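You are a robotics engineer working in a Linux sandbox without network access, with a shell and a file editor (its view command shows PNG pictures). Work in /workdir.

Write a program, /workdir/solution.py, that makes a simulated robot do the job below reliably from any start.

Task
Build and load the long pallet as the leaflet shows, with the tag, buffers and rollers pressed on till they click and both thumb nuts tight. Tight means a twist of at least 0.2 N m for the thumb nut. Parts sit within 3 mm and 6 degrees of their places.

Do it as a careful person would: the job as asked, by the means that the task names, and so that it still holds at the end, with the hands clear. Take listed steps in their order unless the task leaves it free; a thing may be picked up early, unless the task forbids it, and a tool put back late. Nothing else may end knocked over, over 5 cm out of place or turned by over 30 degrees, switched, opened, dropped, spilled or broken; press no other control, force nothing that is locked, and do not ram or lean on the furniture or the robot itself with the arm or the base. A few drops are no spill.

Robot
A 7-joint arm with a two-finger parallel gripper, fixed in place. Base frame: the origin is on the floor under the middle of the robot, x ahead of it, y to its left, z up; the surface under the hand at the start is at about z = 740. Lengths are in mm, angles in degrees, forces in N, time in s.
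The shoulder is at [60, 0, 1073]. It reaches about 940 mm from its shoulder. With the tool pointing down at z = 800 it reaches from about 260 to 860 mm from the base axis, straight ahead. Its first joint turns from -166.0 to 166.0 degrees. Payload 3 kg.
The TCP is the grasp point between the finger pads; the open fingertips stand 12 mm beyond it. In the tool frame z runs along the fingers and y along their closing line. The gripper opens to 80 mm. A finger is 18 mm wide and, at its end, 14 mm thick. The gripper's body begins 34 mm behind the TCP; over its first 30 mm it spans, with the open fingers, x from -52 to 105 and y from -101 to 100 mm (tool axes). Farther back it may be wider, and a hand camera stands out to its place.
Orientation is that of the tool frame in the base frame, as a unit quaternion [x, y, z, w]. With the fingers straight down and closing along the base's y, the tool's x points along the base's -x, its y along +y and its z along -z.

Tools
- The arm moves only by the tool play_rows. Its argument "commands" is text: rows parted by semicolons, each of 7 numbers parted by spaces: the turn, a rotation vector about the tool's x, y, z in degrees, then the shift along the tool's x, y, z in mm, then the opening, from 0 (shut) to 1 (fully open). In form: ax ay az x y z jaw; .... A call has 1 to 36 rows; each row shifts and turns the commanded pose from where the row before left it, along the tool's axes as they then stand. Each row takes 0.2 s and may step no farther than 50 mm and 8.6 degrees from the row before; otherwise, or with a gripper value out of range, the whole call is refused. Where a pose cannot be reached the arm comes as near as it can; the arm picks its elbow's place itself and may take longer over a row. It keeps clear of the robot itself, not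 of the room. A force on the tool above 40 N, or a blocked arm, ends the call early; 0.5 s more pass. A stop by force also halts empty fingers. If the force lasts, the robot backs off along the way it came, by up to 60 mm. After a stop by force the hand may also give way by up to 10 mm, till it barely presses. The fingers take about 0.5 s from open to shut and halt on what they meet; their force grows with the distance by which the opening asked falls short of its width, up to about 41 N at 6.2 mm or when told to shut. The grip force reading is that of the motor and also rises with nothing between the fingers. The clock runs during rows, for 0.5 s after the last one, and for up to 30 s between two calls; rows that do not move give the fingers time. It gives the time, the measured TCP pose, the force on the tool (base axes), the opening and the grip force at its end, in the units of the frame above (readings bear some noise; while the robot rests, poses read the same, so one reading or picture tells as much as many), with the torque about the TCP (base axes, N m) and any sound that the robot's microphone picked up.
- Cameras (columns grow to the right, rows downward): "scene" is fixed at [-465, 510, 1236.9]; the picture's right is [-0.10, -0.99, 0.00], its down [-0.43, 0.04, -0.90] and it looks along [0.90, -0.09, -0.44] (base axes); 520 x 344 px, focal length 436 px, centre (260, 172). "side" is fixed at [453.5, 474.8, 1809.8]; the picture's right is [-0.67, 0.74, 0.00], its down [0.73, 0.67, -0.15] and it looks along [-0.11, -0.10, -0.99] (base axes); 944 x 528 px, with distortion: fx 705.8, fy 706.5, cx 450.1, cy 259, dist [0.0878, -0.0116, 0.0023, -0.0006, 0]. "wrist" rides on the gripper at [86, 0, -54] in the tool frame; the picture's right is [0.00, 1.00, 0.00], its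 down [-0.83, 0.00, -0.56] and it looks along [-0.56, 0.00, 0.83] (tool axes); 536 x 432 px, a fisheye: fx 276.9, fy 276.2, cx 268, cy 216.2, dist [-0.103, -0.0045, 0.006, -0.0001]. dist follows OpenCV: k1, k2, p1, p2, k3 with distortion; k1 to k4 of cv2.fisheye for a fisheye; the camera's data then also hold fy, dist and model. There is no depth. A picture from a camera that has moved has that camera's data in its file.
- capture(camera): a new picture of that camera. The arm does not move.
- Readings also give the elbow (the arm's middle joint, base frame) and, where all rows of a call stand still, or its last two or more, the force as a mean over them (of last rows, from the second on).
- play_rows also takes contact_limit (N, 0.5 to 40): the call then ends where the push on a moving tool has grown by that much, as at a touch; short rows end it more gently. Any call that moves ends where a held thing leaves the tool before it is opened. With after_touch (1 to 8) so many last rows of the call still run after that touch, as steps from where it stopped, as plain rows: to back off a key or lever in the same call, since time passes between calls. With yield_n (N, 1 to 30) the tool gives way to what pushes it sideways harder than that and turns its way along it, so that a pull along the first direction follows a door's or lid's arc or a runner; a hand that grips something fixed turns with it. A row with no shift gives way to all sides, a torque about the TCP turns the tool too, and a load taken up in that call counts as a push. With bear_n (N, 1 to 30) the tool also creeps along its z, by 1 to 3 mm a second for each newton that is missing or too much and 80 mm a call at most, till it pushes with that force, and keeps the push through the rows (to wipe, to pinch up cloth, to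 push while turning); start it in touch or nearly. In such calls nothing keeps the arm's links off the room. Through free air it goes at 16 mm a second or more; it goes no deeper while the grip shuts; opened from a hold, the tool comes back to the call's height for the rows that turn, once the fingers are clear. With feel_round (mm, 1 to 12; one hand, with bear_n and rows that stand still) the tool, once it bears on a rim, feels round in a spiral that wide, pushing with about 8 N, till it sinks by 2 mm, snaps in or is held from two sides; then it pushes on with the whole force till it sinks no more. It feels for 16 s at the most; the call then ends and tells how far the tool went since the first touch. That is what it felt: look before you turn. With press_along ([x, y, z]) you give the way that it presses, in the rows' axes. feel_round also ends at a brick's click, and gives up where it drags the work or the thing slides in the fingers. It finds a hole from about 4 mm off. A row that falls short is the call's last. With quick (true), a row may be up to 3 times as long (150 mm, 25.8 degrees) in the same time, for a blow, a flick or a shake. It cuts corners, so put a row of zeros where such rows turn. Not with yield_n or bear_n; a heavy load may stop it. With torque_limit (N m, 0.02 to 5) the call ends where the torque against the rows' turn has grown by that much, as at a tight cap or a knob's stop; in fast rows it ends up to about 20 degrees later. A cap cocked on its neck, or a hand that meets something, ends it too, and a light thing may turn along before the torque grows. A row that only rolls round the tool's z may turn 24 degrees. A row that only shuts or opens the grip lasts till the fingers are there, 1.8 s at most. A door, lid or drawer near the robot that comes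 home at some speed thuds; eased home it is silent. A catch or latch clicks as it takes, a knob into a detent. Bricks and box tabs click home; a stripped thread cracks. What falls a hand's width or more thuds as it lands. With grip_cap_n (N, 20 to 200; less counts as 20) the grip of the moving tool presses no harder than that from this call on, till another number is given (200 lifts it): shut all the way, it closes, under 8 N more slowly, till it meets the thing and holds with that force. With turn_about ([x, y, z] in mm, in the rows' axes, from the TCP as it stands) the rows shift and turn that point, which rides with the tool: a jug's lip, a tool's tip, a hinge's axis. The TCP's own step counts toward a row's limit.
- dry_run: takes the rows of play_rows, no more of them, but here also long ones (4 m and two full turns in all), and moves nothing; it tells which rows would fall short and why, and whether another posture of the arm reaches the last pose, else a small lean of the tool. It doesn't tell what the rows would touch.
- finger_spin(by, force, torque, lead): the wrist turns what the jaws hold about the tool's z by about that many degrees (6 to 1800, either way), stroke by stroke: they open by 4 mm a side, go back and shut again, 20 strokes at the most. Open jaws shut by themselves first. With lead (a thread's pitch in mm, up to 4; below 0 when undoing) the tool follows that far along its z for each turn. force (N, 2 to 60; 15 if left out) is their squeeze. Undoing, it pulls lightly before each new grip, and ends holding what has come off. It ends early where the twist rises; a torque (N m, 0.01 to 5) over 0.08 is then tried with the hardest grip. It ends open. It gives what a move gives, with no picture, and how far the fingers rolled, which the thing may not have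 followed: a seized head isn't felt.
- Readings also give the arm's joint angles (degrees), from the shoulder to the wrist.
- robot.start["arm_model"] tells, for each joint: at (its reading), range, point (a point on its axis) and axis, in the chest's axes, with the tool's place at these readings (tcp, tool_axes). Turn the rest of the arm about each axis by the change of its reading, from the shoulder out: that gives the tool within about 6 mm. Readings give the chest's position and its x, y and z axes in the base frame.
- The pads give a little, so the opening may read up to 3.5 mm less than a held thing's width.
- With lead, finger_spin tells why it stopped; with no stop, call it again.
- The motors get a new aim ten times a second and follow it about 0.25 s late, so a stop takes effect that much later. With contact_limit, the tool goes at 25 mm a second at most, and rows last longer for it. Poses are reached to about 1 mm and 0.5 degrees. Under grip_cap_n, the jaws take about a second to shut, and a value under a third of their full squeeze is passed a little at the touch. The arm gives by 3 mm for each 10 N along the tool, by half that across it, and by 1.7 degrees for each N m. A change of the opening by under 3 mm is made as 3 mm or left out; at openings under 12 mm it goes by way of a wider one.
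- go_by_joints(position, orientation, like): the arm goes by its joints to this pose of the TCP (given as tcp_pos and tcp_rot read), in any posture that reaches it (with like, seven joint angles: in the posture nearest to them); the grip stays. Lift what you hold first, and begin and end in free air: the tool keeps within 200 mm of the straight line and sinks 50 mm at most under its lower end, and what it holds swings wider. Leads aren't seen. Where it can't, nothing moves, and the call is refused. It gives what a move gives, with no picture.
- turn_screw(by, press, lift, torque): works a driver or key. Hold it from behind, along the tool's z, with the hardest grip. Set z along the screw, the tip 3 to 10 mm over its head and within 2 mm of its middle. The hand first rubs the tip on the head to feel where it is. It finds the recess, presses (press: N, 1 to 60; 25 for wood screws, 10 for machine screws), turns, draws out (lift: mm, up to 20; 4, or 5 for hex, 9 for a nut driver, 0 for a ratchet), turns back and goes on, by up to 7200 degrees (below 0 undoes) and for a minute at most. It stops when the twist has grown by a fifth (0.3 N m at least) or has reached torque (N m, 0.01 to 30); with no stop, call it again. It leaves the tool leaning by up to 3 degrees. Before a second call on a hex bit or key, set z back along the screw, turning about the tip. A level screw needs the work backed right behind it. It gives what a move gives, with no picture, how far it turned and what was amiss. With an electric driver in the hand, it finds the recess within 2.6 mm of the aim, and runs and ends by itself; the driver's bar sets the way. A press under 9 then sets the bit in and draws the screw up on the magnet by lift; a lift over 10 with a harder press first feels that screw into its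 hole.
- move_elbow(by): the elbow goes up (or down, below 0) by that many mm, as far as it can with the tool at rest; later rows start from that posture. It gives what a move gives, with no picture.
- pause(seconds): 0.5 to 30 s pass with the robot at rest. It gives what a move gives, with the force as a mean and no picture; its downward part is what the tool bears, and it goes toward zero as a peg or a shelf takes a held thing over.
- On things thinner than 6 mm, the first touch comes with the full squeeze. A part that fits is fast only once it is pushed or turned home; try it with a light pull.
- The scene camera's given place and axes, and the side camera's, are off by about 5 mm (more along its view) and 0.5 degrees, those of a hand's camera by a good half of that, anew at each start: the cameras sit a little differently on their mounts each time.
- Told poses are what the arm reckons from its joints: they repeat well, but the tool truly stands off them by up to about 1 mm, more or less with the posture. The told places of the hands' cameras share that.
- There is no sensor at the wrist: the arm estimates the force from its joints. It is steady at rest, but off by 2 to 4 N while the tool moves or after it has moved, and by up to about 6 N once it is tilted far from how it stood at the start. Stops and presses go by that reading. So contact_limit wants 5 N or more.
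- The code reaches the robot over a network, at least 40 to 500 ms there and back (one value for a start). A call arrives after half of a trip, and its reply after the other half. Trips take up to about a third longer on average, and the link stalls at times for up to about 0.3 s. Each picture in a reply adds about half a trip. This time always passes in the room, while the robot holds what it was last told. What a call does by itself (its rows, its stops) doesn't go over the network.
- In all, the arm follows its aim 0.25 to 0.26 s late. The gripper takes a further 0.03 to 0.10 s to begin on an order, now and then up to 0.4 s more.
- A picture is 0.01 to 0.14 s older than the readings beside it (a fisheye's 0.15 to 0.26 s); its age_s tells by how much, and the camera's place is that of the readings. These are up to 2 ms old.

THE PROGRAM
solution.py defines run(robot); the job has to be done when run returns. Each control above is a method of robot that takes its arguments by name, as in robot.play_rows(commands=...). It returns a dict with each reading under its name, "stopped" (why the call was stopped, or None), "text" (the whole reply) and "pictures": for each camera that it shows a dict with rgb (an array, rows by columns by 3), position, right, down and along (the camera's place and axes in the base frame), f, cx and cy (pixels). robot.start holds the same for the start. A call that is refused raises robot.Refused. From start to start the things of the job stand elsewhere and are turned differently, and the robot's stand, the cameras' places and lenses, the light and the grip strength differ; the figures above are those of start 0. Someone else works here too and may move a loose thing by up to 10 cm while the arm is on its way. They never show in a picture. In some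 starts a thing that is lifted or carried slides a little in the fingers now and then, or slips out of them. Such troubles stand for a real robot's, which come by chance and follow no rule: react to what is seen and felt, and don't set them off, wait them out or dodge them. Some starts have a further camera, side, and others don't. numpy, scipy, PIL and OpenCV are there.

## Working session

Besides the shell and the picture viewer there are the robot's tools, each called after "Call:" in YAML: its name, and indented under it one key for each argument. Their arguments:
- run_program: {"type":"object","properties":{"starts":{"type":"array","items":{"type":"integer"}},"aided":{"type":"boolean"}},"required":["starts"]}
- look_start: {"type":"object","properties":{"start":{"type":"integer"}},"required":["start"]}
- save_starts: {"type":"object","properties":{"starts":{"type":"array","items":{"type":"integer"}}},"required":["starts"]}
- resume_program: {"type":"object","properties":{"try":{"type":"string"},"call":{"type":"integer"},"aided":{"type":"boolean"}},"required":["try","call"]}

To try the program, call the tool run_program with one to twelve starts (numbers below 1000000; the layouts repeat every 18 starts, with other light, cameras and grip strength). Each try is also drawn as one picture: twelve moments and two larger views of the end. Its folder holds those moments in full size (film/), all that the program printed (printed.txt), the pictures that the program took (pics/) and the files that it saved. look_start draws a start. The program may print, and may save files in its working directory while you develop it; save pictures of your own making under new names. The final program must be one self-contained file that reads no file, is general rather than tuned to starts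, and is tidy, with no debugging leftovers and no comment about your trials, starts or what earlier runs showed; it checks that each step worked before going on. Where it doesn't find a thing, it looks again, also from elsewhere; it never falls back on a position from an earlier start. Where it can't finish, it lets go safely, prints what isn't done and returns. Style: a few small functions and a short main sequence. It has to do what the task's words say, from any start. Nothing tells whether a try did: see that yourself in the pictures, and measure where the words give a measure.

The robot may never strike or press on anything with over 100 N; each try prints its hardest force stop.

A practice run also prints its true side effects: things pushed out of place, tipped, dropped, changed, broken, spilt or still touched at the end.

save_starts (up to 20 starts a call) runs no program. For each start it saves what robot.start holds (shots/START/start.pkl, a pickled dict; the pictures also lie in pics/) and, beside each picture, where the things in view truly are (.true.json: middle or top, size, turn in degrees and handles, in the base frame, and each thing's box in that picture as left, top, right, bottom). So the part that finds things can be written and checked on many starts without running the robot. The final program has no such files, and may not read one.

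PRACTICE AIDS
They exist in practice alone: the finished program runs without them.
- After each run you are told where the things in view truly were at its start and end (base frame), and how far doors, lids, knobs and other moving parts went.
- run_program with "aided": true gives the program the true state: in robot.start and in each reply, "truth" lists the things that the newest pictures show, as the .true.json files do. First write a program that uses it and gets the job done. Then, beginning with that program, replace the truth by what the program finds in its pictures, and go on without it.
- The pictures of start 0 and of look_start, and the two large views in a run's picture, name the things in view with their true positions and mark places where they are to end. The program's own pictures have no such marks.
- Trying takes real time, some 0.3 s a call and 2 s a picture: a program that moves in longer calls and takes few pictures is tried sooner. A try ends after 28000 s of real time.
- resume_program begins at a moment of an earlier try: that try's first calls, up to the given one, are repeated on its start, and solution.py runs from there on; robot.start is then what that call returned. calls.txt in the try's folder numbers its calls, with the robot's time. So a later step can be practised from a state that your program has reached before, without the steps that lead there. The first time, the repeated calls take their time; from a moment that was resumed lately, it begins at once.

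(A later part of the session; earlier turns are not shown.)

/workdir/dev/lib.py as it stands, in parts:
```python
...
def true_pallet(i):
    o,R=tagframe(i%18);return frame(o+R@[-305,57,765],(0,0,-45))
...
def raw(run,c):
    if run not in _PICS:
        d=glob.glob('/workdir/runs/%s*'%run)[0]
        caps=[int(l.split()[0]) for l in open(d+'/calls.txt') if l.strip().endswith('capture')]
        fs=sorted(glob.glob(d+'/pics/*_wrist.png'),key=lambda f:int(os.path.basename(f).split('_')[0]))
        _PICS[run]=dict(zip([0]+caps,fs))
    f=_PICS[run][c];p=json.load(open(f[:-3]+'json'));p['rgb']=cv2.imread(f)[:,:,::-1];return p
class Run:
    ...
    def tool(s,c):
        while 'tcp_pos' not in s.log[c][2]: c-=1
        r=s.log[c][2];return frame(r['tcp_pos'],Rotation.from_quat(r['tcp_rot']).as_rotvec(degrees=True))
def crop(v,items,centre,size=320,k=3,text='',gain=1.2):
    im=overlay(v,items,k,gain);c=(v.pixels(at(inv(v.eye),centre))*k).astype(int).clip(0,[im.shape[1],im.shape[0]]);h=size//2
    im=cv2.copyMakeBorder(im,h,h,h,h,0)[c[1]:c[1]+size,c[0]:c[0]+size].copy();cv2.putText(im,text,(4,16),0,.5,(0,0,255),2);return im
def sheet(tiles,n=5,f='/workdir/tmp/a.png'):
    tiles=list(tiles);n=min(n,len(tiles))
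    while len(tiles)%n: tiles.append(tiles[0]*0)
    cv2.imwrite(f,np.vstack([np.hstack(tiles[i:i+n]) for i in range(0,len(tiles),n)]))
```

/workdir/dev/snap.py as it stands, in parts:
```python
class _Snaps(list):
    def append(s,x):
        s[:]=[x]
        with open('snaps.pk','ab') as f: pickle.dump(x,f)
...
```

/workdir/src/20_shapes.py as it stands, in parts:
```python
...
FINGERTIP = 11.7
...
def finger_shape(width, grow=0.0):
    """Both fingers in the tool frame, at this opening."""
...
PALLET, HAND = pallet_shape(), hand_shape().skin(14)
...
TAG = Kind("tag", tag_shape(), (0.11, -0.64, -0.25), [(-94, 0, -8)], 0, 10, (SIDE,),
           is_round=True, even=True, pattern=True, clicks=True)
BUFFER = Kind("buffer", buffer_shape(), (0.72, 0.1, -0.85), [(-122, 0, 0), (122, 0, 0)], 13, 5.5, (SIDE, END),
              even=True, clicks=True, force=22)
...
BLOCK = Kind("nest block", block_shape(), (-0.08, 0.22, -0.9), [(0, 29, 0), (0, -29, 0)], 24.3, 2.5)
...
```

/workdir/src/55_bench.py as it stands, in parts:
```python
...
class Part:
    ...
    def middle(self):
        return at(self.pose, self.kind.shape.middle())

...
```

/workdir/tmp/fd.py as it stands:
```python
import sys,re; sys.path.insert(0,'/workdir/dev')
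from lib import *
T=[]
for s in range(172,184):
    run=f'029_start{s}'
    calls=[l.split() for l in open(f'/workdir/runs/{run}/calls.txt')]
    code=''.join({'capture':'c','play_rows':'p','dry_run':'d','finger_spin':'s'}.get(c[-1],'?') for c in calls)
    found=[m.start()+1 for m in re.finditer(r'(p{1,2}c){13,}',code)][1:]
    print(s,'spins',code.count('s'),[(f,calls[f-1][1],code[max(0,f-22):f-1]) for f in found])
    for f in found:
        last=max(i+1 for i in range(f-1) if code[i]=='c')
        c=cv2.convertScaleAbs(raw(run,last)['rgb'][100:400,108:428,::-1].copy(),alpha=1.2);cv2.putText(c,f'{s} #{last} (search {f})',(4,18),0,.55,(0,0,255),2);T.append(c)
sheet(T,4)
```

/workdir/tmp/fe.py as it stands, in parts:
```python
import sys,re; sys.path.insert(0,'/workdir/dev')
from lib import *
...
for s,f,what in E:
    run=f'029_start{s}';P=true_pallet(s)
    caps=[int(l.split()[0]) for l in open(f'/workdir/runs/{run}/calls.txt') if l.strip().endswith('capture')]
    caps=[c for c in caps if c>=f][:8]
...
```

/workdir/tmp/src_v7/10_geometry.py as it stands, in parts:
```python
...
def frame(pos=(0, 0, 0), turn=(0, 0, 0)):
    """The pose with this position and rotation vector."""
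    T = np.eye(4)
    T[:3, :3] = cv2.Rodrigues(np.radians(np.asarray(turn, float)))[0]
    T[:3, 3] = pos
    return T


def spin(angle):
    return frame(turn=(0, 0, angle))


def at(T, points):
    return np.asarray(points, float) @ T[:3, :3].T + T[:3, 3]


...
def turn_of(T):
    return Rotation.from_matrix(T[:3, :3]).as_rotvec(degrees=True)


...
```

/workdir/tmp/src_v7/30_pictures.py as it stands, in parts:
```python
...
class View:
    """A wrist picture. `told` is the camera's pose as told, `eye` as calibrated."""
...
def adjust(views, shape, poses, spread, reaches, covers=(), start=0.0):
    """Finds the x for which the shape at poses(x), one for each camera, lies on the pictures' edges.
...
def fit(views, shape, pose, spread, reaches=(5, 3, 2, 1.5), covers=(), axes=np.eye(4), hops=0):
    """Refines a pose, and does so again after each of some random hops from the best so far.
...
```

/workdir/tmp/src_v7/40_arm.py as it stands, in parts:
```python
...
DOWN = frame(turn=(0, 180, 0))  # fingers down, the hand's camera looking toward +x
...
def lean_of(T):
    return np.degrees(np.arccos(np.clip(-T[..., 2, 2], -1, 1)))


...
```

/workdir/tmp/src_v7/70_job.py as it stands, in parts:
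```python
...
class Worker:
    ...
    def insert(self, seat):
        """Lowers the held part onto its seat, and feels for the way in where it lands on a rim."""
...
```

View /workdir/tmp/a.png

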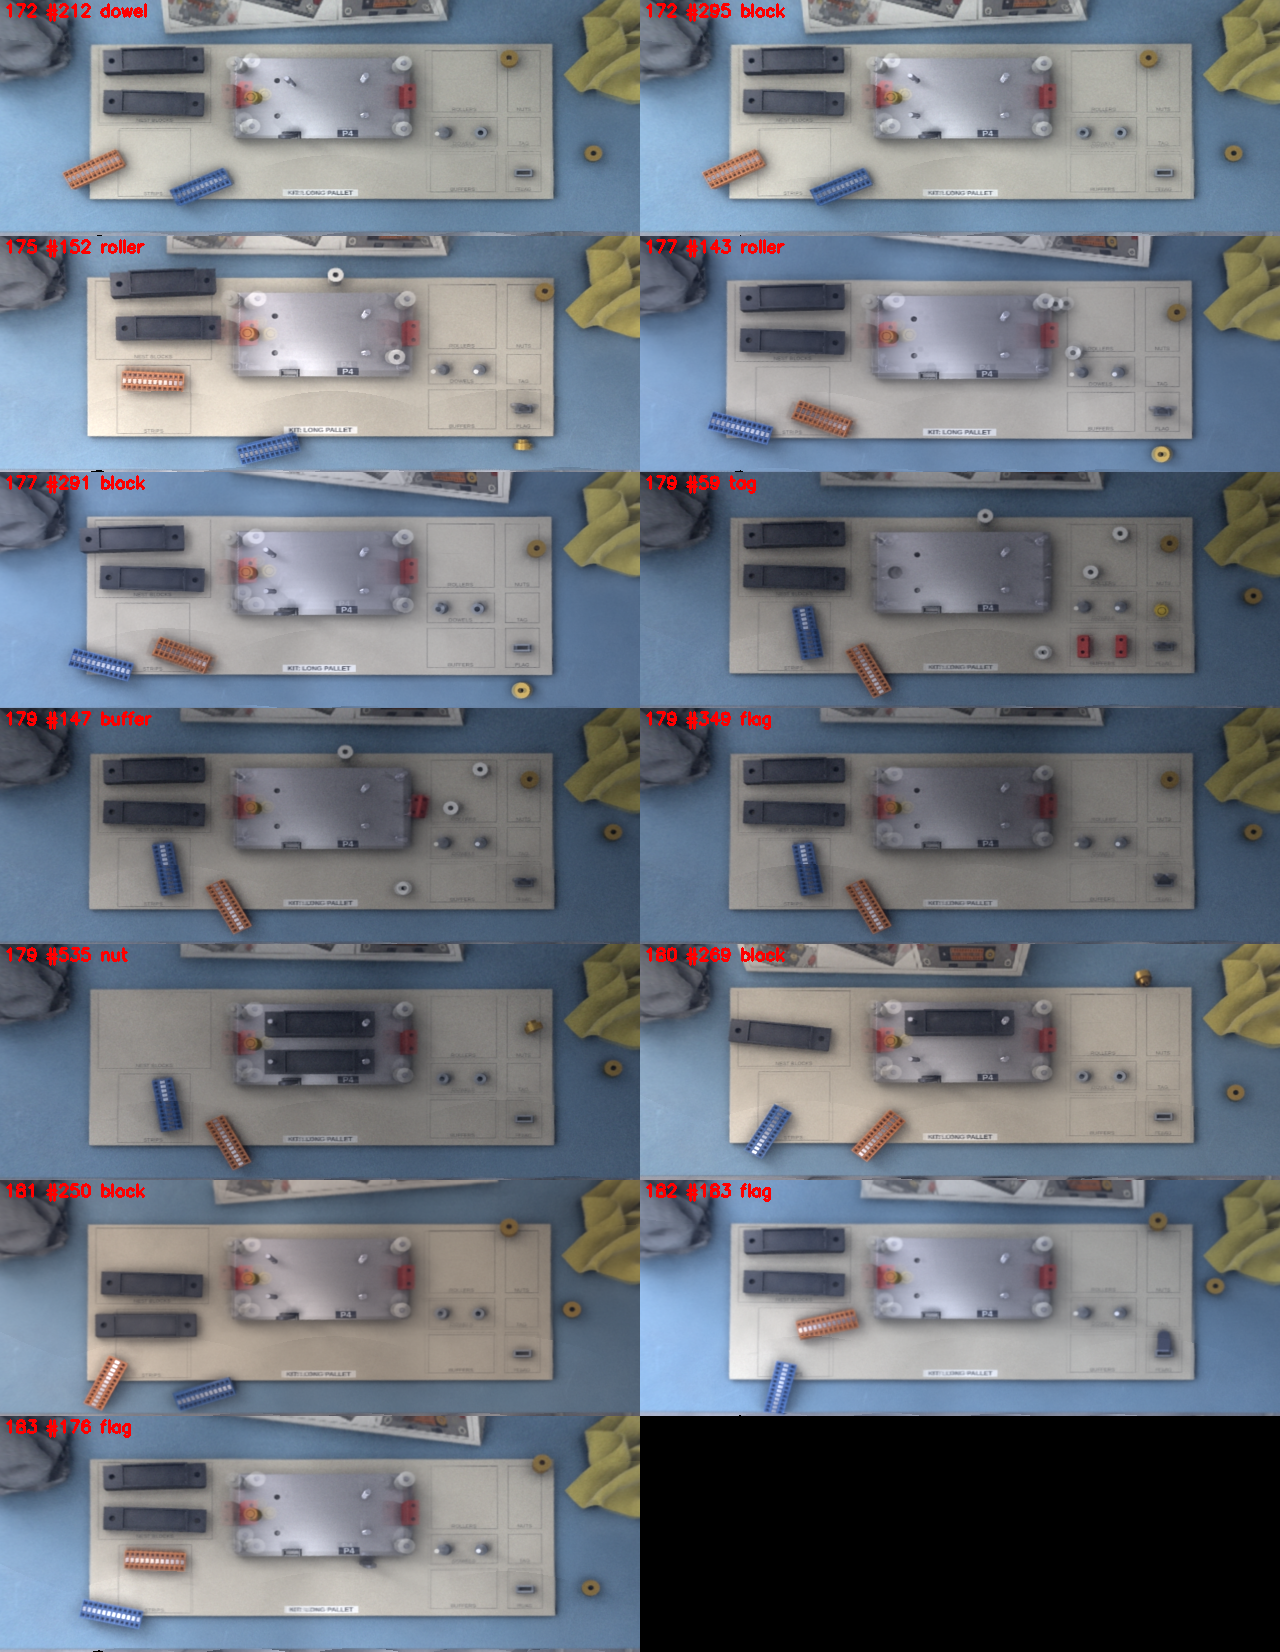

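```bash
cd /workdir && cat > tmp/ff.py <<'E'
import sys,re; sys.path.insert(0,'/workdir/dev')
from lib import *
def setup(s):
    run=f'029_start{s}'
    calls=[l.split() for l in open(f'/workdir/runs/{run}/calls.txt')]
    code=''.join({'capture':'c','play_rows':'p','dry_run':'d','finger_spin':'s'}.get(c[-1],'?') for c in calls)
    caps=[i+1 for i in range(code.index('d')) if code[i]=='c'][-14:]
    views=[View(raw(run,c)) for c in caps[:6]];pallet=true_pallet(s)
    x,q=adjust(views,PALLET,lambda y:[inv(v.told@frame(y[6:9],y[9:]))@pallet@frame(y[:3],y[3:6]) for v in views],(8,8,8,1e-3,1e-3,1,4,4,5,.5,.5,.5),(14,11,8,6,4,3,2,1.5,1.5))
    p0=raw(run,0);mount=None
    return run,pallet@frame(x[:3],x[3:6]),frame(x[6:9],x[9:]),q,calls
T=[]
for s,c,kind,w in((179,53,TAG,19),(181,242,BLOCK,37),(179,145,BUFFER,35)):
    run,pallet,corr,q,calls=setup(s);print(s,'calib',round(q,2),[(k[0],k[1],k[-1][:4]) for k in calls[c-8:c+8]])
    v=View(raw(run,c),corr)
    M=frame((86,0,-54));M[:3,:3]=np.array([(0,1,0),(-.83,0,-.56),(-.56,0,.83)]).T;u,_,vt=np.linalg.svd(M[:3,:3]);M[:3,:3]=u@vt
    v.tool=v.told@inv(M);v.covers=[(finger_shape(w,1.5),v.tool)]
    best=[]
    for yaw in (0,90):
        for dz in (-4,0,4):
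            pose=v.tool@frame((0,0,FINGERTIP+kind.tip+dz))@DOWN@spin(yaw)
            p,q=fit([v],kind.shape,pose,(4,.5,4,3,10,.5),(12,9,7,5,3,2,1.5),[(PALLET,pallet)],v.tool,hops=15);best.append((q,p))
    q,p=max(best,key=first);h=inv(v.tool)@p
    print('   best %.2f'%q,h[:3,3],turn_of(h@inv(DOWN)),'tool lean %.0f'%lean_of(v.tool),at(inv(pallet),v.tool[:3,3]))
    T.append(crop(v,[(kind.shape,p)],at(p,kind.shape.middle()),420,2 if kind is BLOCK else 4,str(s),1.8))
sheet(T,3)
E
python3 tmp/ff.py
```

```text
179 calib 0.66 [('46', '105.5', 'play'), ('47', '107.6', 'play'), ('48', '109.2', 'play'), ('49', '126.7', 'play'), ('50', '128.8', 'play'), ('51', '130.3', 'play'), ('52', '131.5', 'play'), ('53', '131.7', 'capt'), ('54', '133.6', 'play'), ('55', '134.8', 'play'), ('56', '148.5', 'play'), ('57', '150.7', 'play'), ('58', '152.1', 'play'), ('59', '153.7', 'play'), ('60', '155.7', 'play'), ('61', '156.0', 'capt')]
   best 0.68 [ 0.86  0.29 21.95] [ -7.29   6.74 -89.8 ] tool lean 0 [-92.29  -0.83  36.87]
181 calib 0.59 [('235', '497.9', 'play'), ('236', '499.3', 'play'), ('237', '500.6', 'play'), ('238', '502.0', 'play'), ('239', '504.0', 'play'), ('240', '505.6', 'play'), ('241', '509.3', 'play'), ('242', '509.8', 'capt'), ('243', '513.0', 'play'), ('244', '514.4', 'play'), ('245', '522.0', 'play'), ('246', '524.2', 'play'), ('247', '525.8', 'play'), ('248', '527.6', 'play'), ('249', '532.1', 'play'), ('250', '533.7', 'play')]
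   best 0.47 [-31.35   0.01  15.92] [0.31 0.85 0.28] tool lean 0 [ 0.34 28.95 52.22]
179 calib 0.66 [('138', '283.8', 'play'), ('139', '285.0', 'play'), ('140', '286.3', 'play'), ('141', '287.5', 'play'), ('142', '289.4', 'play'), ('143', '290.8', 'play'), ('144', '294.1', 'play'), ('145', '294.4', 'capt'), ('146', '295.9', 'play'), ('147', '297.5', 'play'), ('148', '301.4', 'play'), ('149', '301.6', 'capt'), ('150', '303.6', 'play'), ('151', '303.9', 'capt'), ('152', '306.0', 'play'), ('153', '306.2', 'capt')]
   best 0.85 [-0.45  0.17 18.77] [ 0.3   1.89 -0.02] tool lean 1 [121.89   1.    43.14]
```

View /workdir/tmp/a.png

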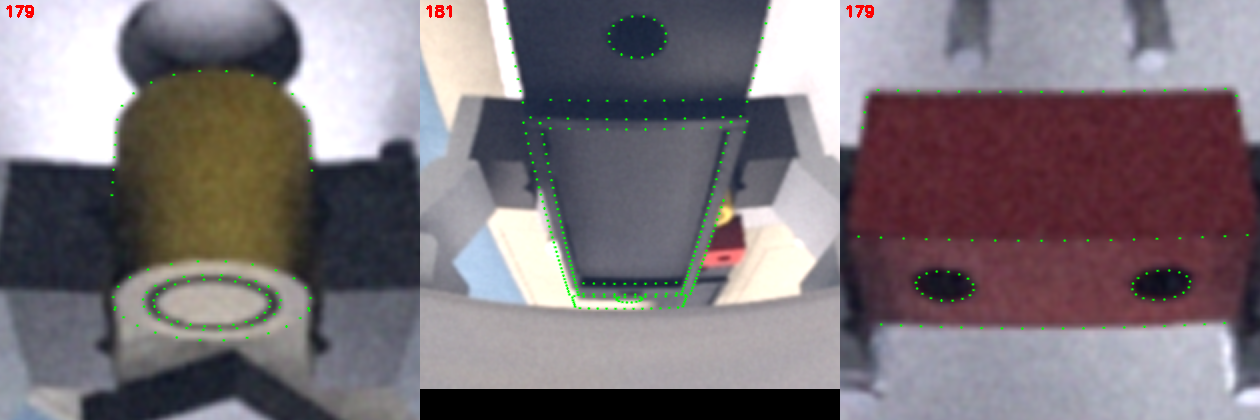

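```bash
cd /workdir && cmp solution.py tmp/solution_029.py
```

```text
(no output)
```

Call:
run_program:
  starts: [184,185,186,187,188,189,190,191,192,193,194,195]

```text
start 184: the program ran to its end; ended at 1224 s after 475 calls; force stops 0; side effects: none; picture: runs/030_start184/film.png
truly, at the start (base frame, mm): dowel pin middle [501.0, 437.0, 765.0], turned -45.0 degrees; nest block middle [279.0, 831.0, 756.0], turned -44.0 degrees; terminal strip middle [180.0, 732.0, 756.0], turned -48.0 degrees; dowel pin middle [540.0, 398.0, 765.0], turned -45.0 degrees; nest block middle [228.0, 780.0, 756.0], turned -47.0 degrees; terminal strip middle [181.0, 591.0, 755.0], turned 89.0 degrees; sensor flag middle [537.0, 304.0, 768.0], turned -45.0 degrees; corner roller middle [582.0, 500.0, 755.0], turned -43.0 degrees; corner roller middle [422.0, 400.0, 755.0], turned -112.0 degrees; corner roller middle [344.0, 468.0, 755.0], turned 123.0 degrees; corner roller middle [545.0, 453.0, 755.0], turned -102.0 degrees; end buffer middle [587.0, 564.0, 757.0], turned 41.0 degrees; thumb nut middle [694.0, 402.0, 756.0], turned -31.0 degrees; end buffer middle [470.0, 326.0, 757.0], turned 149.0 degrees; thumb nut middle [511.0, 248.0, 753.0], turned 137.0 degrees; data tag middle [585.0, 352.0, 758.0], turned -45.0 degrees
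truly, at the end (base frame, mm): dowel pin middle [346.0, 632.0, 773.0], turned -31.0 degrees; nest block middle [390.0, 588.0, 774.0], turned -45.0 degrees; terminal strip middle [390.0, 588.0, 785.0], turned -45.0 degrees; dowel pin middle [387.0, 672.0, 773.0], turned -19.0 degrees; nest block middle [431.0, 628.0, 774.0], turned -45.0 degrees; terminal strip middle [431.0, 628.0, 785.0], turned 135.0 degrees; sensor flag middle [339.0, 594.0, 785.0], turned -46.0 degrees; corner roller middle [526.0, 562.0, 775.0], turned -35.0 degrees; corner roller middle [365.0, 724.0, 775.0], turned -87.0 degrees; corner roller middle [294.0, 654.0, 775.0], turned 124.0 degrees; corner roller middle [455.0, 492.0, 775.0], turned -100.0 degrees; end buffer middle [324.0, 694.0, 775.0], turned 135.0 degrees; thumb nut middle [474.0, 584.0, 785.0], turned -20.0 degrees; end buffer middle [496.0, 521.0, 775.0], turned 135.0 degrees; thumb nut middle [433.0, 543.0, 785.0], turned 123.0 degrees; data tag middle [344.0, 675.0, 767.0], turned 4.0 degrees
The pallet is built and loaded.

start 185: the program ran to its end; ended at 1402 s after 615 calls; force stops 0; side effects: none; picture: runs/030_start185/film.png
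truly, at the start (base frame, mm): dowel pin middle [571.0, 366.0, 765.0], turned -45.0 degrees; nest block middle [367.0, 777.0, 756.0], turned -47.0 degrees; terminal strip middle [252.0, 559.0, 756.0], turned -54.0 degrees; dowel pin middle [610.0, 327.0, 765.0], turned -45.0 degrees; nest block middle [339.0, 729.0, 756.0], turned -45.0 degrees; terminal strip middle [127.0, 641.0, 755.0], turned -82.0 degrees; sensor flag middle [608.0, 233.0, 768.0], turned -45.0 degrees; corner roller middle [408.0, 397.0, 755.0], turned 45.0 degrees; corner roller middle [697.0, 414.0, 755.0], turned -45.0 degrees; corner roller middle [615.0, 410.0, 755.0], turned -45.0 degrees; corner roller middle [538.0, 327.0, 755.0], turned -25.0 degrees; end buffer middle [490.0, 317.0, 757.0], turned 51.0 degrees; thumb nut middle [566.0, 213.0, 756.0], turned -147.0 degrees; end buffer middle [562.0, 279.0, 757.0], turned -45.0 degrees; thumb nut middle [690.0, 190.0, 748.0], turned -32.0 degrees; data tag middle [656.0, 281.0, 758.0], turned -45.0 degrees
truly, at the end (base frame, mm): dowel pin middle [458.0, 602.0, 773.0], turned -29.0 degrees; nest block middle [461.0, 517.0, 774.0], turned -45.0 degrees; terminal strip middle [461.0, 517.0, 785.0], turned -45.0 degrees; dowel pin middle [417.0, 561.0, 773.0], turned -13.0 degrees; nest block middle [501.0, 557.0, 774.0], turned -45.0 degrees; terminal strip middle [501.0, 558.0, 785.0], turned -45.0 degrees; sensor flag middle [410.0, 524.0, 785.0], turned -45.0 degrees; corner roller middle [436.0, 653.0, 775.0], turned 65.0 degrees; corner roller middle [525.0, 421.0, 775.0], turned -43.0 degrees; corner roller middle [365.0, 583.0, 775.0], turned -28.0 degrees; corner roller middle [596.0, 491.0, 775.0], turned 23.0 degrees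; end buffer middle [395.0, 624.0, 775.0], turned 135.0 degrees; thumb nut middle [545.0, 513.0, 785.0], turned -139.0 degrees; end buffer middle [567.0, 450.0, 775.0], turned -45.0 degrees; thumb nut middle [504.0, 473.0, 785.0], turned 172.0 degrees; data tag middle [415.0, 604.0, 767.0], turned 4.0 degrees
The pallet is built and loaded.

start 186: the program ran to its end; ended at 1191 s after 454 calls; force stops 0; side effects: none; picture: runs/030_start186/film.png
truly, at the start (base frame, mm): dowel pin middle [465.0, 402.0, 765.0], turned -45.0 degrees; nest block middle [255.0, 794.0, 756.0], turned 135.0 degrees; terminal strip middle [169.0, 551.0, 756.0], turned -56.0 degrees; dowel pin middle [504.0, 363.0, 765.0], turned -45.0 degrees; nest block middle [193.0, 745.0, 756.0], turned -47.0 degrees; terminal strip middle [91.0, 627.0, 756.0], turned 0.0 degrees; sensor flag middle [502.0, 269.0, 768.0], turned -45.0 degrees; corner roller middle [491.0, 465.0, 755.0], turned -38.0 degrees; corner roller middle [588.0, 434.0, 755.0], turned -78.0 degrees; corner roller middle [532.0, 446.0, 755.0], turned 109.0 degrees; corner roller middle [344.0, 407.0, 755.0], turned 8.0 degrees; end buffer middle [437.0, 354.0, 757.0], turned 122.0 degrees; thumb nut middle [456.0, 238.0, 749.0], turned 10.0 degrees; end buffer middle [411.0, 310.0, 757.0], turned -142.0 degrees; thumb nut middle [627.0, 209.0, 748.0], turned -36.0 degrees; data tag middle [550.0, 317.0, 758.0], turned -45.0 degrees
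truly, at the end (base frame, mm): dowel pin middle [311.0, 596.0, 773.0], turned -24.0 degrees; nest block middle [354.0, 552.0, 774.0], turned 135.0 degrees; terminal strip middle [354.0, 552.0, 785.0], turned -45.0 degrees; dowel pin middle [352.0, 637.0, 773.0], turned -22.0 degrees; nest block middle [396.0, 593.0, 774.0], turned -45.0 degrees; terminal strip middle [396.0, 592.0, 785.0], turned -45.0 degrees; sensor flag middle [304.0, 558.0, 785.0], turned -46.0 degrees; corner roller middle [419.0, 456.0, 775.0], turned -19.0 degrees; corner roller middle [490.0, 527.0, 775.0], turned -66.0 degrees; corner roller middle [259.0, 618.0, 775.0], turned 142.0 degrees; corner roller middle [330.0, 689.0, 775.0], turned 29.0 degrees; end buffer middle [461.0, 486.0, 775.0], turned 135.0 degrees; thumb nut middle [398.0, 508.0, 785.0], turned 17.0 degrees; end buffer middle [289.0, 659.0, 775.0], turned -45.0 degrees; thumb nut middle [439.0, 549.0, 785.0], turned -21.0 degrees; data tag middle [308.0, 639.0, 767.0], turned 8.0 degrees
The pallet is built and loaded.

start 187: the program ran to its end; ended at 1015 s after 436 calls; force stops 0; side effects: none; picture: runs/030_start187/film.png
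truly, at the start (base frame, mm): dowel pin middle [359.0, 366.0, 765.0], turned -45.0 degrees; nest block middle [138.0, 760.0, 756.0], turned -44.0 degrees; terminal strip middle [50.0, 501.0, 755.0], turned -130.0 degrees; dowel pin middle [398.0, 327.0, 765.0], turned -45.0 degrees; nest block middle [87.0, 709.0, 756.0], turned -47.0 degrees; terminal strip middle [-50.0, 640.0, 756.0], turned 130.0 degrees; sensor flag middle [396.0, 233.0, 768.0], turned -45.0 degrees; corner roller middle [499.0, 418.0, 755.0], turned 41.0 degrees; corner roller middle [417.0, 522.0, 755.0], turned -10.0 degrees; corner roller middle [278.0, 377.0, 755.0], turned -76.0 degrees; corner roller middle [460.0, 430.0, 755.0], turned 139.0 degrees; end buffer middle [407.0, 392.0, 757.0], turned -62.0 degrees; thumb nut middle [547.0, 327.0, 756.0], turned -31.0 degrees; end buffer middle [330.0, 279.0, 757.0], turned -127.0 degrees; thumb nut middle [516.0, 254.0, 748.0], turned 22.0 degrees; data tag middle [444.0, 281.0, 758.0], turned -45.0 degrees
truly, at the end (base frame, mm): dowel pin middle [204.0, 561.0, 773.0], turned -19.0 degrees; nest block middle [248.0, 517.0, 774.0], turned -45.0 degrees; terminal strip middle [248.0, 516.0, 785.0], turned -45.0 degrees; dowel pin middle [245.0, 601.0, 773.0], turned -15.0 degrees; nest block middle [289.0, 556.0, 774.0], turned -46.0 degrees; terminal strip middle [289.0, 557.0, 785.0], turned 135.0 degrees; sensor flag middle [197.0, 523.0, 785.0], turned -45.0 degrees; corner roller middle [152.0, 583.0, 775.0], turned 84.0 degrees; corner roller middle [313.0, 421.0, 775.0], turned -3.0 degrees; corner roller middle [223.0, 653.0, 775.0], turned -49.0 degrees; corner roller middle [384.0, 491.0, 775.0], turned 141.0 degrees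; end buffer middle [354.0, 450.0, 775.0], turned -45.0 degrees; thumb nut middle [332.0, 513.0, 785.0], turned -16.0 degrees; end buffer middle [182.0, 624.0, 775.0], turned -46.0 degrees; thumb nut middle [291.0, 472.0, 785.0], turned 36.0 degrees; data tag middle [202.0, 604.0, 767.0], turned 11.0 degrees
The pallet is built and loaded.

start 188: the program ran to its end; ended at 1036 s after 421 calls; force stops 0; side effects: none; picture: runs/030_start188/film.png
truly, at the start (base frame, mm): dowel pin middle [501.0, 366.0, 765.0], turned -45.0 degrees; nest block middle [279.0, 760.0, 756.0], turned -44.0 degrees; terminal strip middle [81.0, 681.0, 756.0], turned 149.0 degrees; dowel pin middle [540.0, 327.0, 765.0], turned -45.0 degrees; nest block middle [228.0, 709.0, 756.0], turned -47.0 degrees; terminal strip middle [158.0, 539.0, 754.0], turned -61.0 degrees; sensor flag middle [537.0, 233.0, 768.0], turned -45.0 degrees; corner roller middle [337.0, 406.0, 755.0], turned 21.0 degrees; corner roller middle [481.0, 602.0, 755.0], turned -104.0 degrees; corner roller middle [574.0, 455.0, 755.0], turned -79.0 degrees; corner roller middle [629.0, 426.0, 755.0], turned -155.0 degrees; end buffer middle [435.0, 327.0, 757.0], turned -9.0 degrees; thumb nut middle [679.0, 399.0, 756.0], turned 160.0 degrees; end buffer middle [491.0, 279.0, 757.0], turned -45.0 degrees; thumb nut middle [557.0, 191.0, 756.0], turned 129.0 degrees; data tag middle [585.0, 281.0, 758.0], turned -45.0 degrees
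truly, at the end (base frame, mm): dowel pin middle [387.0, 601.0, 773.0], turned -29.0 degrees; nest block middle [390.0, 517.0, 774.0], turned -45.0 degrees; terminal strip middle [390.0, 517.0, 785.0], turned 135.0 degrees; dowel pin middle [346.0, 561.0, 773.0], turned -23.0 degrees; nest block middle [431.0, 557.0, 774.0], turned -45.0 degrees; terminal strip middle [430.0, 557.0, 785.0], turned -45.0 degrees; sensor flag middle [339.0, 523.0, 785.0], turned -45.0 degrees; corner roller middle [365.0, 653.0, 775.0], turned 49.0 degrees; corner roller middle [455.0, 421.0, 775.0], turned -102.0 degrees; corner roller middle [526.0, 492.0, 775.0], turned -64.0 degrees; corner roller middle [294.0, 583.0, 775.0], turned -136.0 degrees; end buffer middle [324.0, 624.0, 775.0], turned 135.0 degrees; thumb nut middle [474.0, 514.0, 785.0], turned 165.0 degrees; end buffer middle [496.0, 451.0, 775.0], turned -45.0 degrees; thumb nut middle [433.0, 473.0, 785.0], turned 135.0 degrees; data tag middle [344.0, 604.0, 767.0], turned 1.0 degrees
The pallet is built and loaded.

start 189: the program ran to its end; ended at 1248 s after 527 calls; force stops 0; side effects: none; picture: runs/030_start189/film.png
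truly, at the start (base frame, mm): dowel pin middle [607.0, 402.0, 765.0], turned -45.0 degrees; nest block middle [385.0, 795.0, 756.0], turned -44.0 degrees; terminal strip middle [211.0, 690.0, 756.0], turned -134.0 degrees; dowel pin middle [646.0, 363.0, 765.0], turned -45.0 degrees; nest block middle [330.0, 689.0, 756.0], turned -140.0 degrees; terminal strip middle [288.0, 543.0, 754.0], turned 49.0 degrees; sensor flag middle [643.0, 269.0, 768.0], turned -45.0 degrees; corner roller middle [707.0, 516.0, 755.0], turned 118.0 degrees; corner roller middle [674.0, 487.0, 755.0], turned -82.0 degrees; corner roller middle [605.0, 349.0, 755.0], turned 142.0 degrees; corner roller middle [665.0, 396.0, 755.0], turned 95.0 degrees; end buffer middle [431.0, 441.0, 757.0], turned -26.0 degrees; thumb nut middle [754.0, 405.0, 756.0], turned 110.0 degrees; end buffer middle [530.0, 418.0, 757.0], turned 98.0 degrees; thumb nut middle [712.0, 200.0, 748.0], turned -87.0 degrees; data tag middle [692.0, 317.0, 758.0], turned -45.0 degrees
truly, at the end (base frame, mm): dowel pin middle [452.0, 596.0, 773.0], turned -30.0 degrees; nest block middle [495.0, 552.0, 774.0], turned -45.0 degrees; terminal strip middle [495.0, 551.0, 785.0], turned -45.0 degrees; dowel pin middle [493.0, 637.0, 773.0], turned -4.0 degrees; nest block middle [537.0, 592.0, 774.0], turned -45.0 degrees; terminal strip middle [536.0, 592.0, 785.0], turned 135.0 degrees; sensor flag middle [445.0, 559.0, 785.0], turned -46.0 degrees; corner roller middle [561.0, 457.0, 775.0], turned 112.0 degrees; corner roller middle [400.0, 618.0, 775.0], turned -53.0 degrees; corner roller middle [632.0, 527.0, 775.0], turned 151.0 degrees; corner roller middle [471.0, 689.0, 775.0], turned 129.0 degrees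; end buffer middle [430.0, 659.0, 775.0], turned -45.0 degrees; thumb nut middle [539.0, 508.0, 785.0], turned 105.0 degrees; end buffer middle [602.0, 486.0, 775.0], turned 135.0 degrees; thumb nut middle [581.0, 549.0, 785.0], turned -73.0 degrees; data tag middle [450.0, 639.0, 767.0], turned -17.0 degrees
The pallet is built and loaded.

start 190: the program ran to its end; ended at 1148 s after 482 calls; force stops 0; side effects: none; picture: runs/030_start190/film.png
truly, at the start (base frame, mm): dowel pin middle [501.0, 437.0, 765.0], turned -45.0 degrees; nest block middle [279.0, 831.0, 756.0], turned -43.0 degrees; terminal strip middle [86.0, 763.0, 756.0], turned 162.0 degrees; dowel pin middle [540.0, 398.0, 765.0], turned -45.0 degrees; nest block middle [228.0, 780.0, 756.0], turned -47.0 degrees; terminal strip middle [177.0, 629.0, 756.0], turned 160.0 degrees; sensor flag middle [537.0, 304.0, 768.0], turned -45.0 degrees; corner roller middle [403.0, 399.0, 755.0], turned 108.0 degrees; corner roller middle [626.0, 484.0, 755.0], turned -45.0 degrees; corner roller middle [564.0, 421.0, 755.0], turned 143.0 degrees; corner roller middle [596.0, 551.0, 755.0], turned 101.0 degrees; end buffer middle [351.0, 472.0, 757.0], turned -159.0 degrees; thumb nut middle [657.0, 456.0, 756.0], turned -48.0 degrees; end buffer middle [468.0, 413.0, 757.0], turned -49.0 degrees; thumb nut middle [635.0, 253.0, 748.0], turned -37.0 degrees; data tag middle [585.0, 352.0, 758.0], turned -45.0 degrees
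truly, at the end (base frame, mm): dowel pin middle [387.0, 672.0, 773.0], turned -26.0 degrees; nest block middle [389.0, 588.0, 774.0], turned -45.0 degrees; terminal strip middle [389.0, 588.0, 785.0], turned 135.0 degrees; dowel pin middle [346.0, 632.0, 773.0], turned -19.0 degrees; nest block middle [431.0, 628.0, 774.0], turned -45.0 degrees; terminal strip middle [431.0, 629.0, 785.0], turned 135.0 degrees; sensor flag middle [339.0, 594.0, 785.0], turned -45.0 degrees; corner roller middle [365.0, 724.0, 775.0], turned 134.0 degrees; corner roller middle [294.0, 654.0, 775.0], turned -20.0 degrees; corner roller middle [526.0, 562.0, 775.0], turned 150.0 degrees; corner roller middle [455.0, 492.0, 775.0], turned 103.0 degrees; end buffer middle [324.0, 694.0, 775.0], turned -45.0 degrees; thumb nut middle [474.0, 584.0, 785.0], turned -53.0 degrees; end buffer middle [496.0, 521.0, 775.0], turned -45.0 degrees; thumb nut middle [433.0, 543.0, 785.0], turned -24.0 degrees; data tag middle [344.0, 675.0, 767.0], turned 9.0 degrees
The pallet is built and loaded.

start 191: the program ran to its end; ended at 1105 s after 461 calls; force stops 0; side effects: none; picture: runs/030_start191/film.png
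truly, at the start (base frame, mm): dowel pin middle [571.0, 296.0, 765.0], turned -45.0 degrees; nest block middle [350.0, 689.0, 756.0], turned -43.0 degrees; terminal strip middle [251.0, 590.0, 756.0], turned -48.0 degrees; dowel pin middle [610.0, 257.0, 765.0], turned -45.0 degrees; nest block middle [301.0, 529.0, 756.0], turned 46.0 degrees; terminal strip middle [295.0, 394.0, 754.0], turned -16.0 degrees; sensor flag middle [608.0, 163.0, 768.0], turned -45.0 degrees; corner roller middle [614.0, 380.0, 755.0], turned -50.0 degrees; corner roller middle [697.0, 343.0, 755.0], turned -45.0 degrees; corner roller middle [528.0, 197.0, 755.0], turned -119.0 degrees; corner roller middle [592.0, 344.0, 755.0], turned 84.0 degrees; end buffer middle [497.0, 255.0, 757.0], turned 121.0 degrees; thumb nut middle [742.0, 297.0, 756.0], turned -45.0 degrees; end buffer middle [455.0, 281.0, 757.0], turned -160.0 degrees; thumb nut middle [729.0, 237.0, 756.0], turned -10.0 degrees; data tag middle [656.0, 211.0, 758.0], turned -45.0 degrees
truly, at the end (base frame, mm): dowel pin middle [417.0, 490.0, 773.0], turned -27.0 degrees; nest block middle [501.0, 486.0, 774.0], turned -45.0 degrees; terminal strip middle [460.0, 446.0, 785.0], turned -45.0 degrees; dowel pin middle [458.0, 530.0, 773.0], turned -21.0 degrees; nest block middle [461.0, 446.0, 774.0], turned 135.0 degrees; terminal strip middle [502.0, 487.0, 785.0], turned -45.0 degrees; sensor flag middle [410.0, 452.0, 785.0], turned -45.0 degrees; corner roller middle [525.0, 350.0, 775.0], turned -27.0 degrees; corner roller middle [596.0, 421.0, 775.0], turned -32.0 degrees; corner roller middle [436.0, 582.0, 775.0], turned -88.0 degrees; corner roller middle [365.0, 512.0, 775.0], turned 87.0 degrees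; end buffer middle [395.0, 553.0, 775.0], turned 135.0 degrees; thumb nut middle [504.0, 402.0, 785.0], turned -42.0 degrees; end buffer middle [566.0, 380.0, 775.0], turned 135.0 degrees; thumb nut middle [545.0, 443.0, 785.0], turned -12.0 degrees; data tag middle [414.0, 533.0, 767.0], turned -14.0 degrees
The pallet is built and loaded.

start 192: the program ran to its end; ended at 1799 s after 665 calls; force stops 0; side effects: none; picture: runs/030_start192/film.png
truly, at the start (base frame, mm): dowel pin middle [571.0, 296.0, 765.0], turned -45.0 degrees; nest block middle [350.0, 689.0, 756.0], turned -44.0 degrees; terminal strip middle [251.0, 590.0, 756.0], turned -48.0 degrees; dowel pin middle [610.0, 257.0, 765.0], turned -45.0 degrees; nest block middle [299.0, 639.0, 756.0], turned -47.0 degrees; terminal strip middle [223.0, 521.0, 756.0], turned 174.0 degrees; sensor flag middle [608.0, 163.0, 768.0], turned -45.0 degrees; corner roller middle [424.0, 318.0, 755.0], turned 67.0 degrees; corner roller middle [545.0, 534.0, 755.0], turned -42.0 degrees; corner roller middle [691.0, 381.0, 755.0], turned -5.0 degrees; corner roller middle [464.0, 270.0, 755.0], turned 55.0 degrees; end buffer middle [517.0, 282.0, 757.0], turned 137.0 degrees; thumb nut middle [670.0, 300.0, 756.0], turned 47.0 degrees; end buffer middle [558.0, 237.0, 757.0], turned -152.0 degrees; thumb nut middle [714.0, 101.0, 748.0], turned -138.0 degrees; data tag middle [656.0, 211.0, 758.0], turned -45.0 degrees
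truly, at the end (base frame, mm): dowel pin middle [417.0, 490.0, 773.0], turned -17.0 degrees; nest block middle [502.0, 486.0, 774.0], turned -45.0 degrees; terminal strip middle [460.0, 447.0, 785.0], turned -45.0 degrees; dowel pin middle [458.0, 531.0, 773.0], turned -13.0 degrees; nest block middle [461.0, 446.0, 774.0], turned -45.0 degrees; terminal strip middle [502.0, 486.0, 785.0], turned 135.0 degrees; sensor flag middle [410.0, 453.0, 785.0], turned 135.0 degrees; corner roller middle [365.0, 512.0, 775.0], turned 80.0 degrees; corner roller middle [526.0, 350.0, 775.0], turned -32.0 degrees; corner roller middle [597.0, 421.0, 775.0], turned 9.0 degrees; corner roller middle [436.0, 583.0, 775.0], turned 91.0 degrees; end buffer middle [567.0, 380.0, 775.0], turned 135.0 degrees; thumb nut middle [545.0, 443.0, 785.0], turned 32.0 degrees; end buffer middle [395.0, 553.0, 775.0], turned -45.0 degrees; thumb nut middle [504.0, 402.0, 785.0], turned -117.0 degrees; data tag middle [414.0, 533.0, 767.0], turned 2.0 degrees
The pallet is built and loaded.

start 193: the program ran to its end; ended at 1015 s after 429 calls; force stops 0; side effects: none; picture: runs/030_start193/film.png
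truly, at the start (base frame, mm): dowel pin middle [571.0, 366.0, 765.0], turned -45.0 degrees; nest block middle [374.0, 764.0, 756.0], turned 138.0 degrees; terminal strip middle [251.0, 661.0, 756.0], turned -48.0 degrees; dowel pin middle [610.0, 327.0, 765.0], turned -45.0 degrees; nest block middle [328.0, 707.0, 756.0], turned -44.0 degrees; terminal strip middle [291.0, 460.0, 753.0], turned -29.0 degrees; sensor flag middle [608.0, 233.0, 768.0], turned -45.0 degrees; corner roller middle [697.0, 403.0, 755.0], turned -69.0 degrees; corner roller middle [564.0, 590.0, 755.0], turned -54.0 degrees; corner roller middle [592.0, 398.0, 755.0], turned 15.0 degrees; corner roller middle [654.0, 371.0, 755.0], turned -45.0 degrees; end buffer middle [499.0, 358.0, 757.0], turned -96.0 degrees; thumb nut middle [764.0, 351.0, 756.0], turned 101.0 degrees; end buffer middle [534.0, 310.0, 757.0], turned 169.0 degrees; thumb nut middle [566.0, 193.0, 753.0], turned -45.0 degrees; data tag middle [656.0, 281.0, 758.0], turned -45.0 degrees
truly, at the end (base frame, mm): dowel pin middle [417.0, 561.0, 773.0], turned -21.0 degrees; nest block middle [460.0, 517.0, 774.0], turned 135.0 degrees; terminal strip middle [460.0, 517.0, 785.0], turned -45.0 degrees; dowel pin middle [458.0, 602.0, 773.0], turned -15.0 degrees; nest block middle [502.0, 558.0, 774.0], turned -45.0 degrees; terminal strip middle [502.0, 558.0, 785.0], turned -45.0 degrees; sensor flag middle [410.0, 523.0, 785.0], turned -45.0 degrees; corner roller middle [436.0, 653.0, 775.0], turned -45.0 degrees; corner roller middle [365.0, 583.0, 775.0], turned -39.0 degrees; corner roller middle [526.0, 421.0, 775.0], turned 23.0 degrees; corner roller middle [597.0, 492.0, 775.0], turned -37.0 degrees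; end buffer middle [395.0, 624.0, 775.0], turned -46.0 degrees; thumb nut middle [545.0, 514.0, 785.0], turned 101.0 degrees; end buffer middle [567.0, 451.0, 775.0], turned 135.0 degrees; thumb nut middle [504.0, 473.0, 785.0], turned -61.0 degrees; data tag middle [415.0, 604.0, 767.0], turned -2.0 degrees
The pallet is built and loaded.

start 194: the program ran to its end; ended at 1303 s after 545 calls; force stops 0; side effects: none; picture: runs/030_start194/film.png
truly, at the start (base frame, mm): dowel pin middle [571.0, 437.0, 765.0], turned -45.0 degrees; nest block middle [350.0, 831.0, 756.0], turned -43.0 degrees; terminal strip middle [136.0, 678.0, 748.0], turned -43.0 degrees; dowel pin middle [610.0, 398.0, 765.0], turned -45.0 degrees; nest block middle [299.0, 780.0, 756.0], turned -47.0 degrees; terminal strip middle [246.0, 624.0, 756.0], turned 180.0 degrees; sensor flag middle [608.0, 304.0, 768.0], turned -45.0 degrees; corner roller middle [496.0, 416.0, 755.0], turned 65.0 degrees; corner roller middle [663.0, 505.0, 755.0], turned -132.0 degrees; corner roller middle [409.0, 465.0, 755.0], turned 92.0 degrees; corner roller middle [541.0, 325.0, 755.0], turned 102.0 degrees; end buffer middle [696.0, 475.0, 757.0], turned -61.0 degrees; thumb nut middle [773.0, 456.0, 756.0], turned -29.0 degrees; end buffer middle [581.0, 375.0, 757.0], turned 73.0 degrees; thumb nut middle [714.0, 368.0, 756.0], turned -42.0 degrees; data tag middle [656.0, 352.0, 758.0], turned -45.0 degrees
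truly, at the end (base frame, mm): dowel pin middle [417.0, 632.0, 773.0], turned -23.0 degrees; nest block middle [460.0, 588.0, 774.0], turned -45.0 degrees; terminal strip middle [460.0, 588.0, 785.0], turned -45.0 degrees; dowel pin middle [458.0, 673.0, 773.0], turned -18.0 degrees; nest block middle [502.0, 629.0, 774.0], turned -45.0 degrees; terminal strip middle [502.0, 628.0, 785.0], turned 135.0 degrees; sensor flag middle [410.0, 594.0, 785.0], turned -45.0 degrees; corner roller middle [365.0, 654.0, 775.0], turned 80.0 degrees; corner roller middle [526.0, 492.0, 775.0], turned -123.0 degrees; corner roller middle [597.0, 563.0, 775.0], turned 85.0 degrees; corner roller middle [436.0, 724.0, 775.0], turned 122.0 degrees; end buffer middle [567.0, 522.0, 775.0], turned -45.0 degrees; thumb nut middle [504.0, 544.0, 785.0], turned -30.0 degrees; end buffer middle [395.0, 695.0, 775.0], turned 135.0 degrees; thumb nut middle [545.0, 585.0, 785.0], turned -42.0 degrees; data tag middle [415.0, 675.0, 767.0], turned -4.0 degrees
The pallet is built and loaded.

start 195: the program ran to its end; ended at 1025 s after 427 calls; force stops 0; side effects: none; picture: runs/030_start195/film.png
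truly, at the start (base frame, mm): dowel pin middle [607.0, 331.0, 765.0], turned -45.0 degrees; nest block middle [385.0, 725.0, 756.0], turned -44.0 degrees; terminal strip middle [272.0, 549.0, 756.0], turned -66.0 degrees; dowel pin middle [646.0, 292.0, 765.0], turned -45.0 degrees; nest block middle [334.0, 674.0, 756.0], turned -47.0 degrees; terminal strip middle [177.0, 623.0, 756.0], turned 118.0 degrees; sensor flag middle [643.0, 198.0, 768.0], turned -45.0 degrees; corner roller middle [693.0, 417.0, 755.0], turned -45.0 degrees; corner roller middle [561.0, 312.0, 755.0], turned 114.0 degrees; corner roller middle [624.0, 360.0, 755.0], turned 69.0 degrees; corner roller middle [677.0, 313.0, 755.0], turned -85.0 degrees; end buffer middle [519.0, 339.0, 757.0], turned 137.0 degrees; thumb nut middle [774.0, 301.0, 756.0], turned -48.0 degrees; end buffer middle [617.0, 271.0, 757.0], turned -121.0 degrees; thumb nut middle [593.0, 149.0, 748.0], turned 170.0 degrees; data tag middle [692.0, 246.0, 758.0], turned -45.0 degrees
truly, at the end (base frame, mm): dowel pin middle [451.0, 525.0, 773.0], turned -18.0 degrees; nest block middle [495.0, 482.0, 774.0], turned -45.0 degrees; terminal strip middle [495.0, 481.0, 785.0], turned -45.0 degrees; dowel pin middle [493.0, 566.0, 773.0], turned -22.0 degrees; nest block middle [537.0, 522.0, 774.0], turned -46.0 degrees; terminal strip middle [536.0, 522.0, 785.0], turned 134.0 degrees; sensor flag middle [445.0, 488.0, 785.0], turned -45.0 degrees; corner roller middle [400.0, 548.0, 775.0], turned -15.0 degrees; corner roller middle [631.0, 455.0, 775.0], turned 122.0 degrees; corner roller middle [560.0, 385.0, 775.0], turned 67.0 degrees; corner roller middle [471.0, 618.0, 775.0], turned -55.0 degrees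; end buffer middle [601.0, 415.0, 775.0], turned 134.0 degrees; thumb nut middle [580.0, 478.0, 785.0], turned -52.0 degrees; end buffer middle [430.0, 588.0, 775.0], turned -46.0 degrees; thumb nut middle [538.0, 437.0, 785.0], turned -180.0 degrees; data tag middle [450.0, 569.0, 767.0], turned 14.0 degrees
The pallet is built and loaded.
```

```bash
cd /workdir && cmp solution.py tmp/solution_029.py && cmp solution.py runs/030_start195/solution.py && python3 - <<'E'
import cv2,numpy as np,glob,os
T=[]
for s in range(184,196):
    fs=sorted(glob.glob(f'/workdir/runs/030_start{s}/pics/*_wrist.png'),key=lambda f:int(os.path.basename(f).split('_')[0]))
    c=cv2.convertScaleAbs(cv2.imread(fs[-1])[150:345,48:488],alpha=1.25);cv2.putText(c,str(s),(4,18),0,.6,(0,0,255),2);T.append(c)
cv2.imwrite('/workdir/tmp/ends.png',np.vstack([np.hstack(T[i:i+3]) for i in range(0,12,3)]))
E
sed -e 's/range(172,184)/range(184,196)/; s/029_start/030_start/' tmp/fd.py > tmp/fd2.py && python3 tmp/fd2.py
```

```text
184 spins 6 []
185 spins 6 [(64, '147.3', 'ppppcppppppppppcppppp'), (382, '652.5', 'ppppppppppdpcdppppppp'), (490, '1018.6', 'sppppppcpcdpcdppppppp')]
186 spins 6 []
187 spins 6 []
188 spins 6 []
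189 spins 6 [(43, '85.6', 'pcpcpcpcpcdpcdppppppp')]
190 spins 6 [(33, '80.5', 'pcpcpcpcpcpcpcpcpcpcd')]
191 spins 6 [(85, '157.8', 'ppdpcdppppcpppppppppd')]
192 spins 7 [(43, '113.0', 'pcpcpcpcpcdpcdppppppp'), (212, '448.0', 'dpppppcpppppdpcdppppp'), (278, '581.4', 'pcpppppppppdpcdpppppp'), (352, '740.9', 'pcppppppppppppppppppp'), (470, '978.5', 'pppppppcpcdpcdppppppp')]
193 spins 6 []
194 spins 6 [(225, '384.7', 'pcpppppppcpcdpcdppppp')]
195 spins 6 []
```

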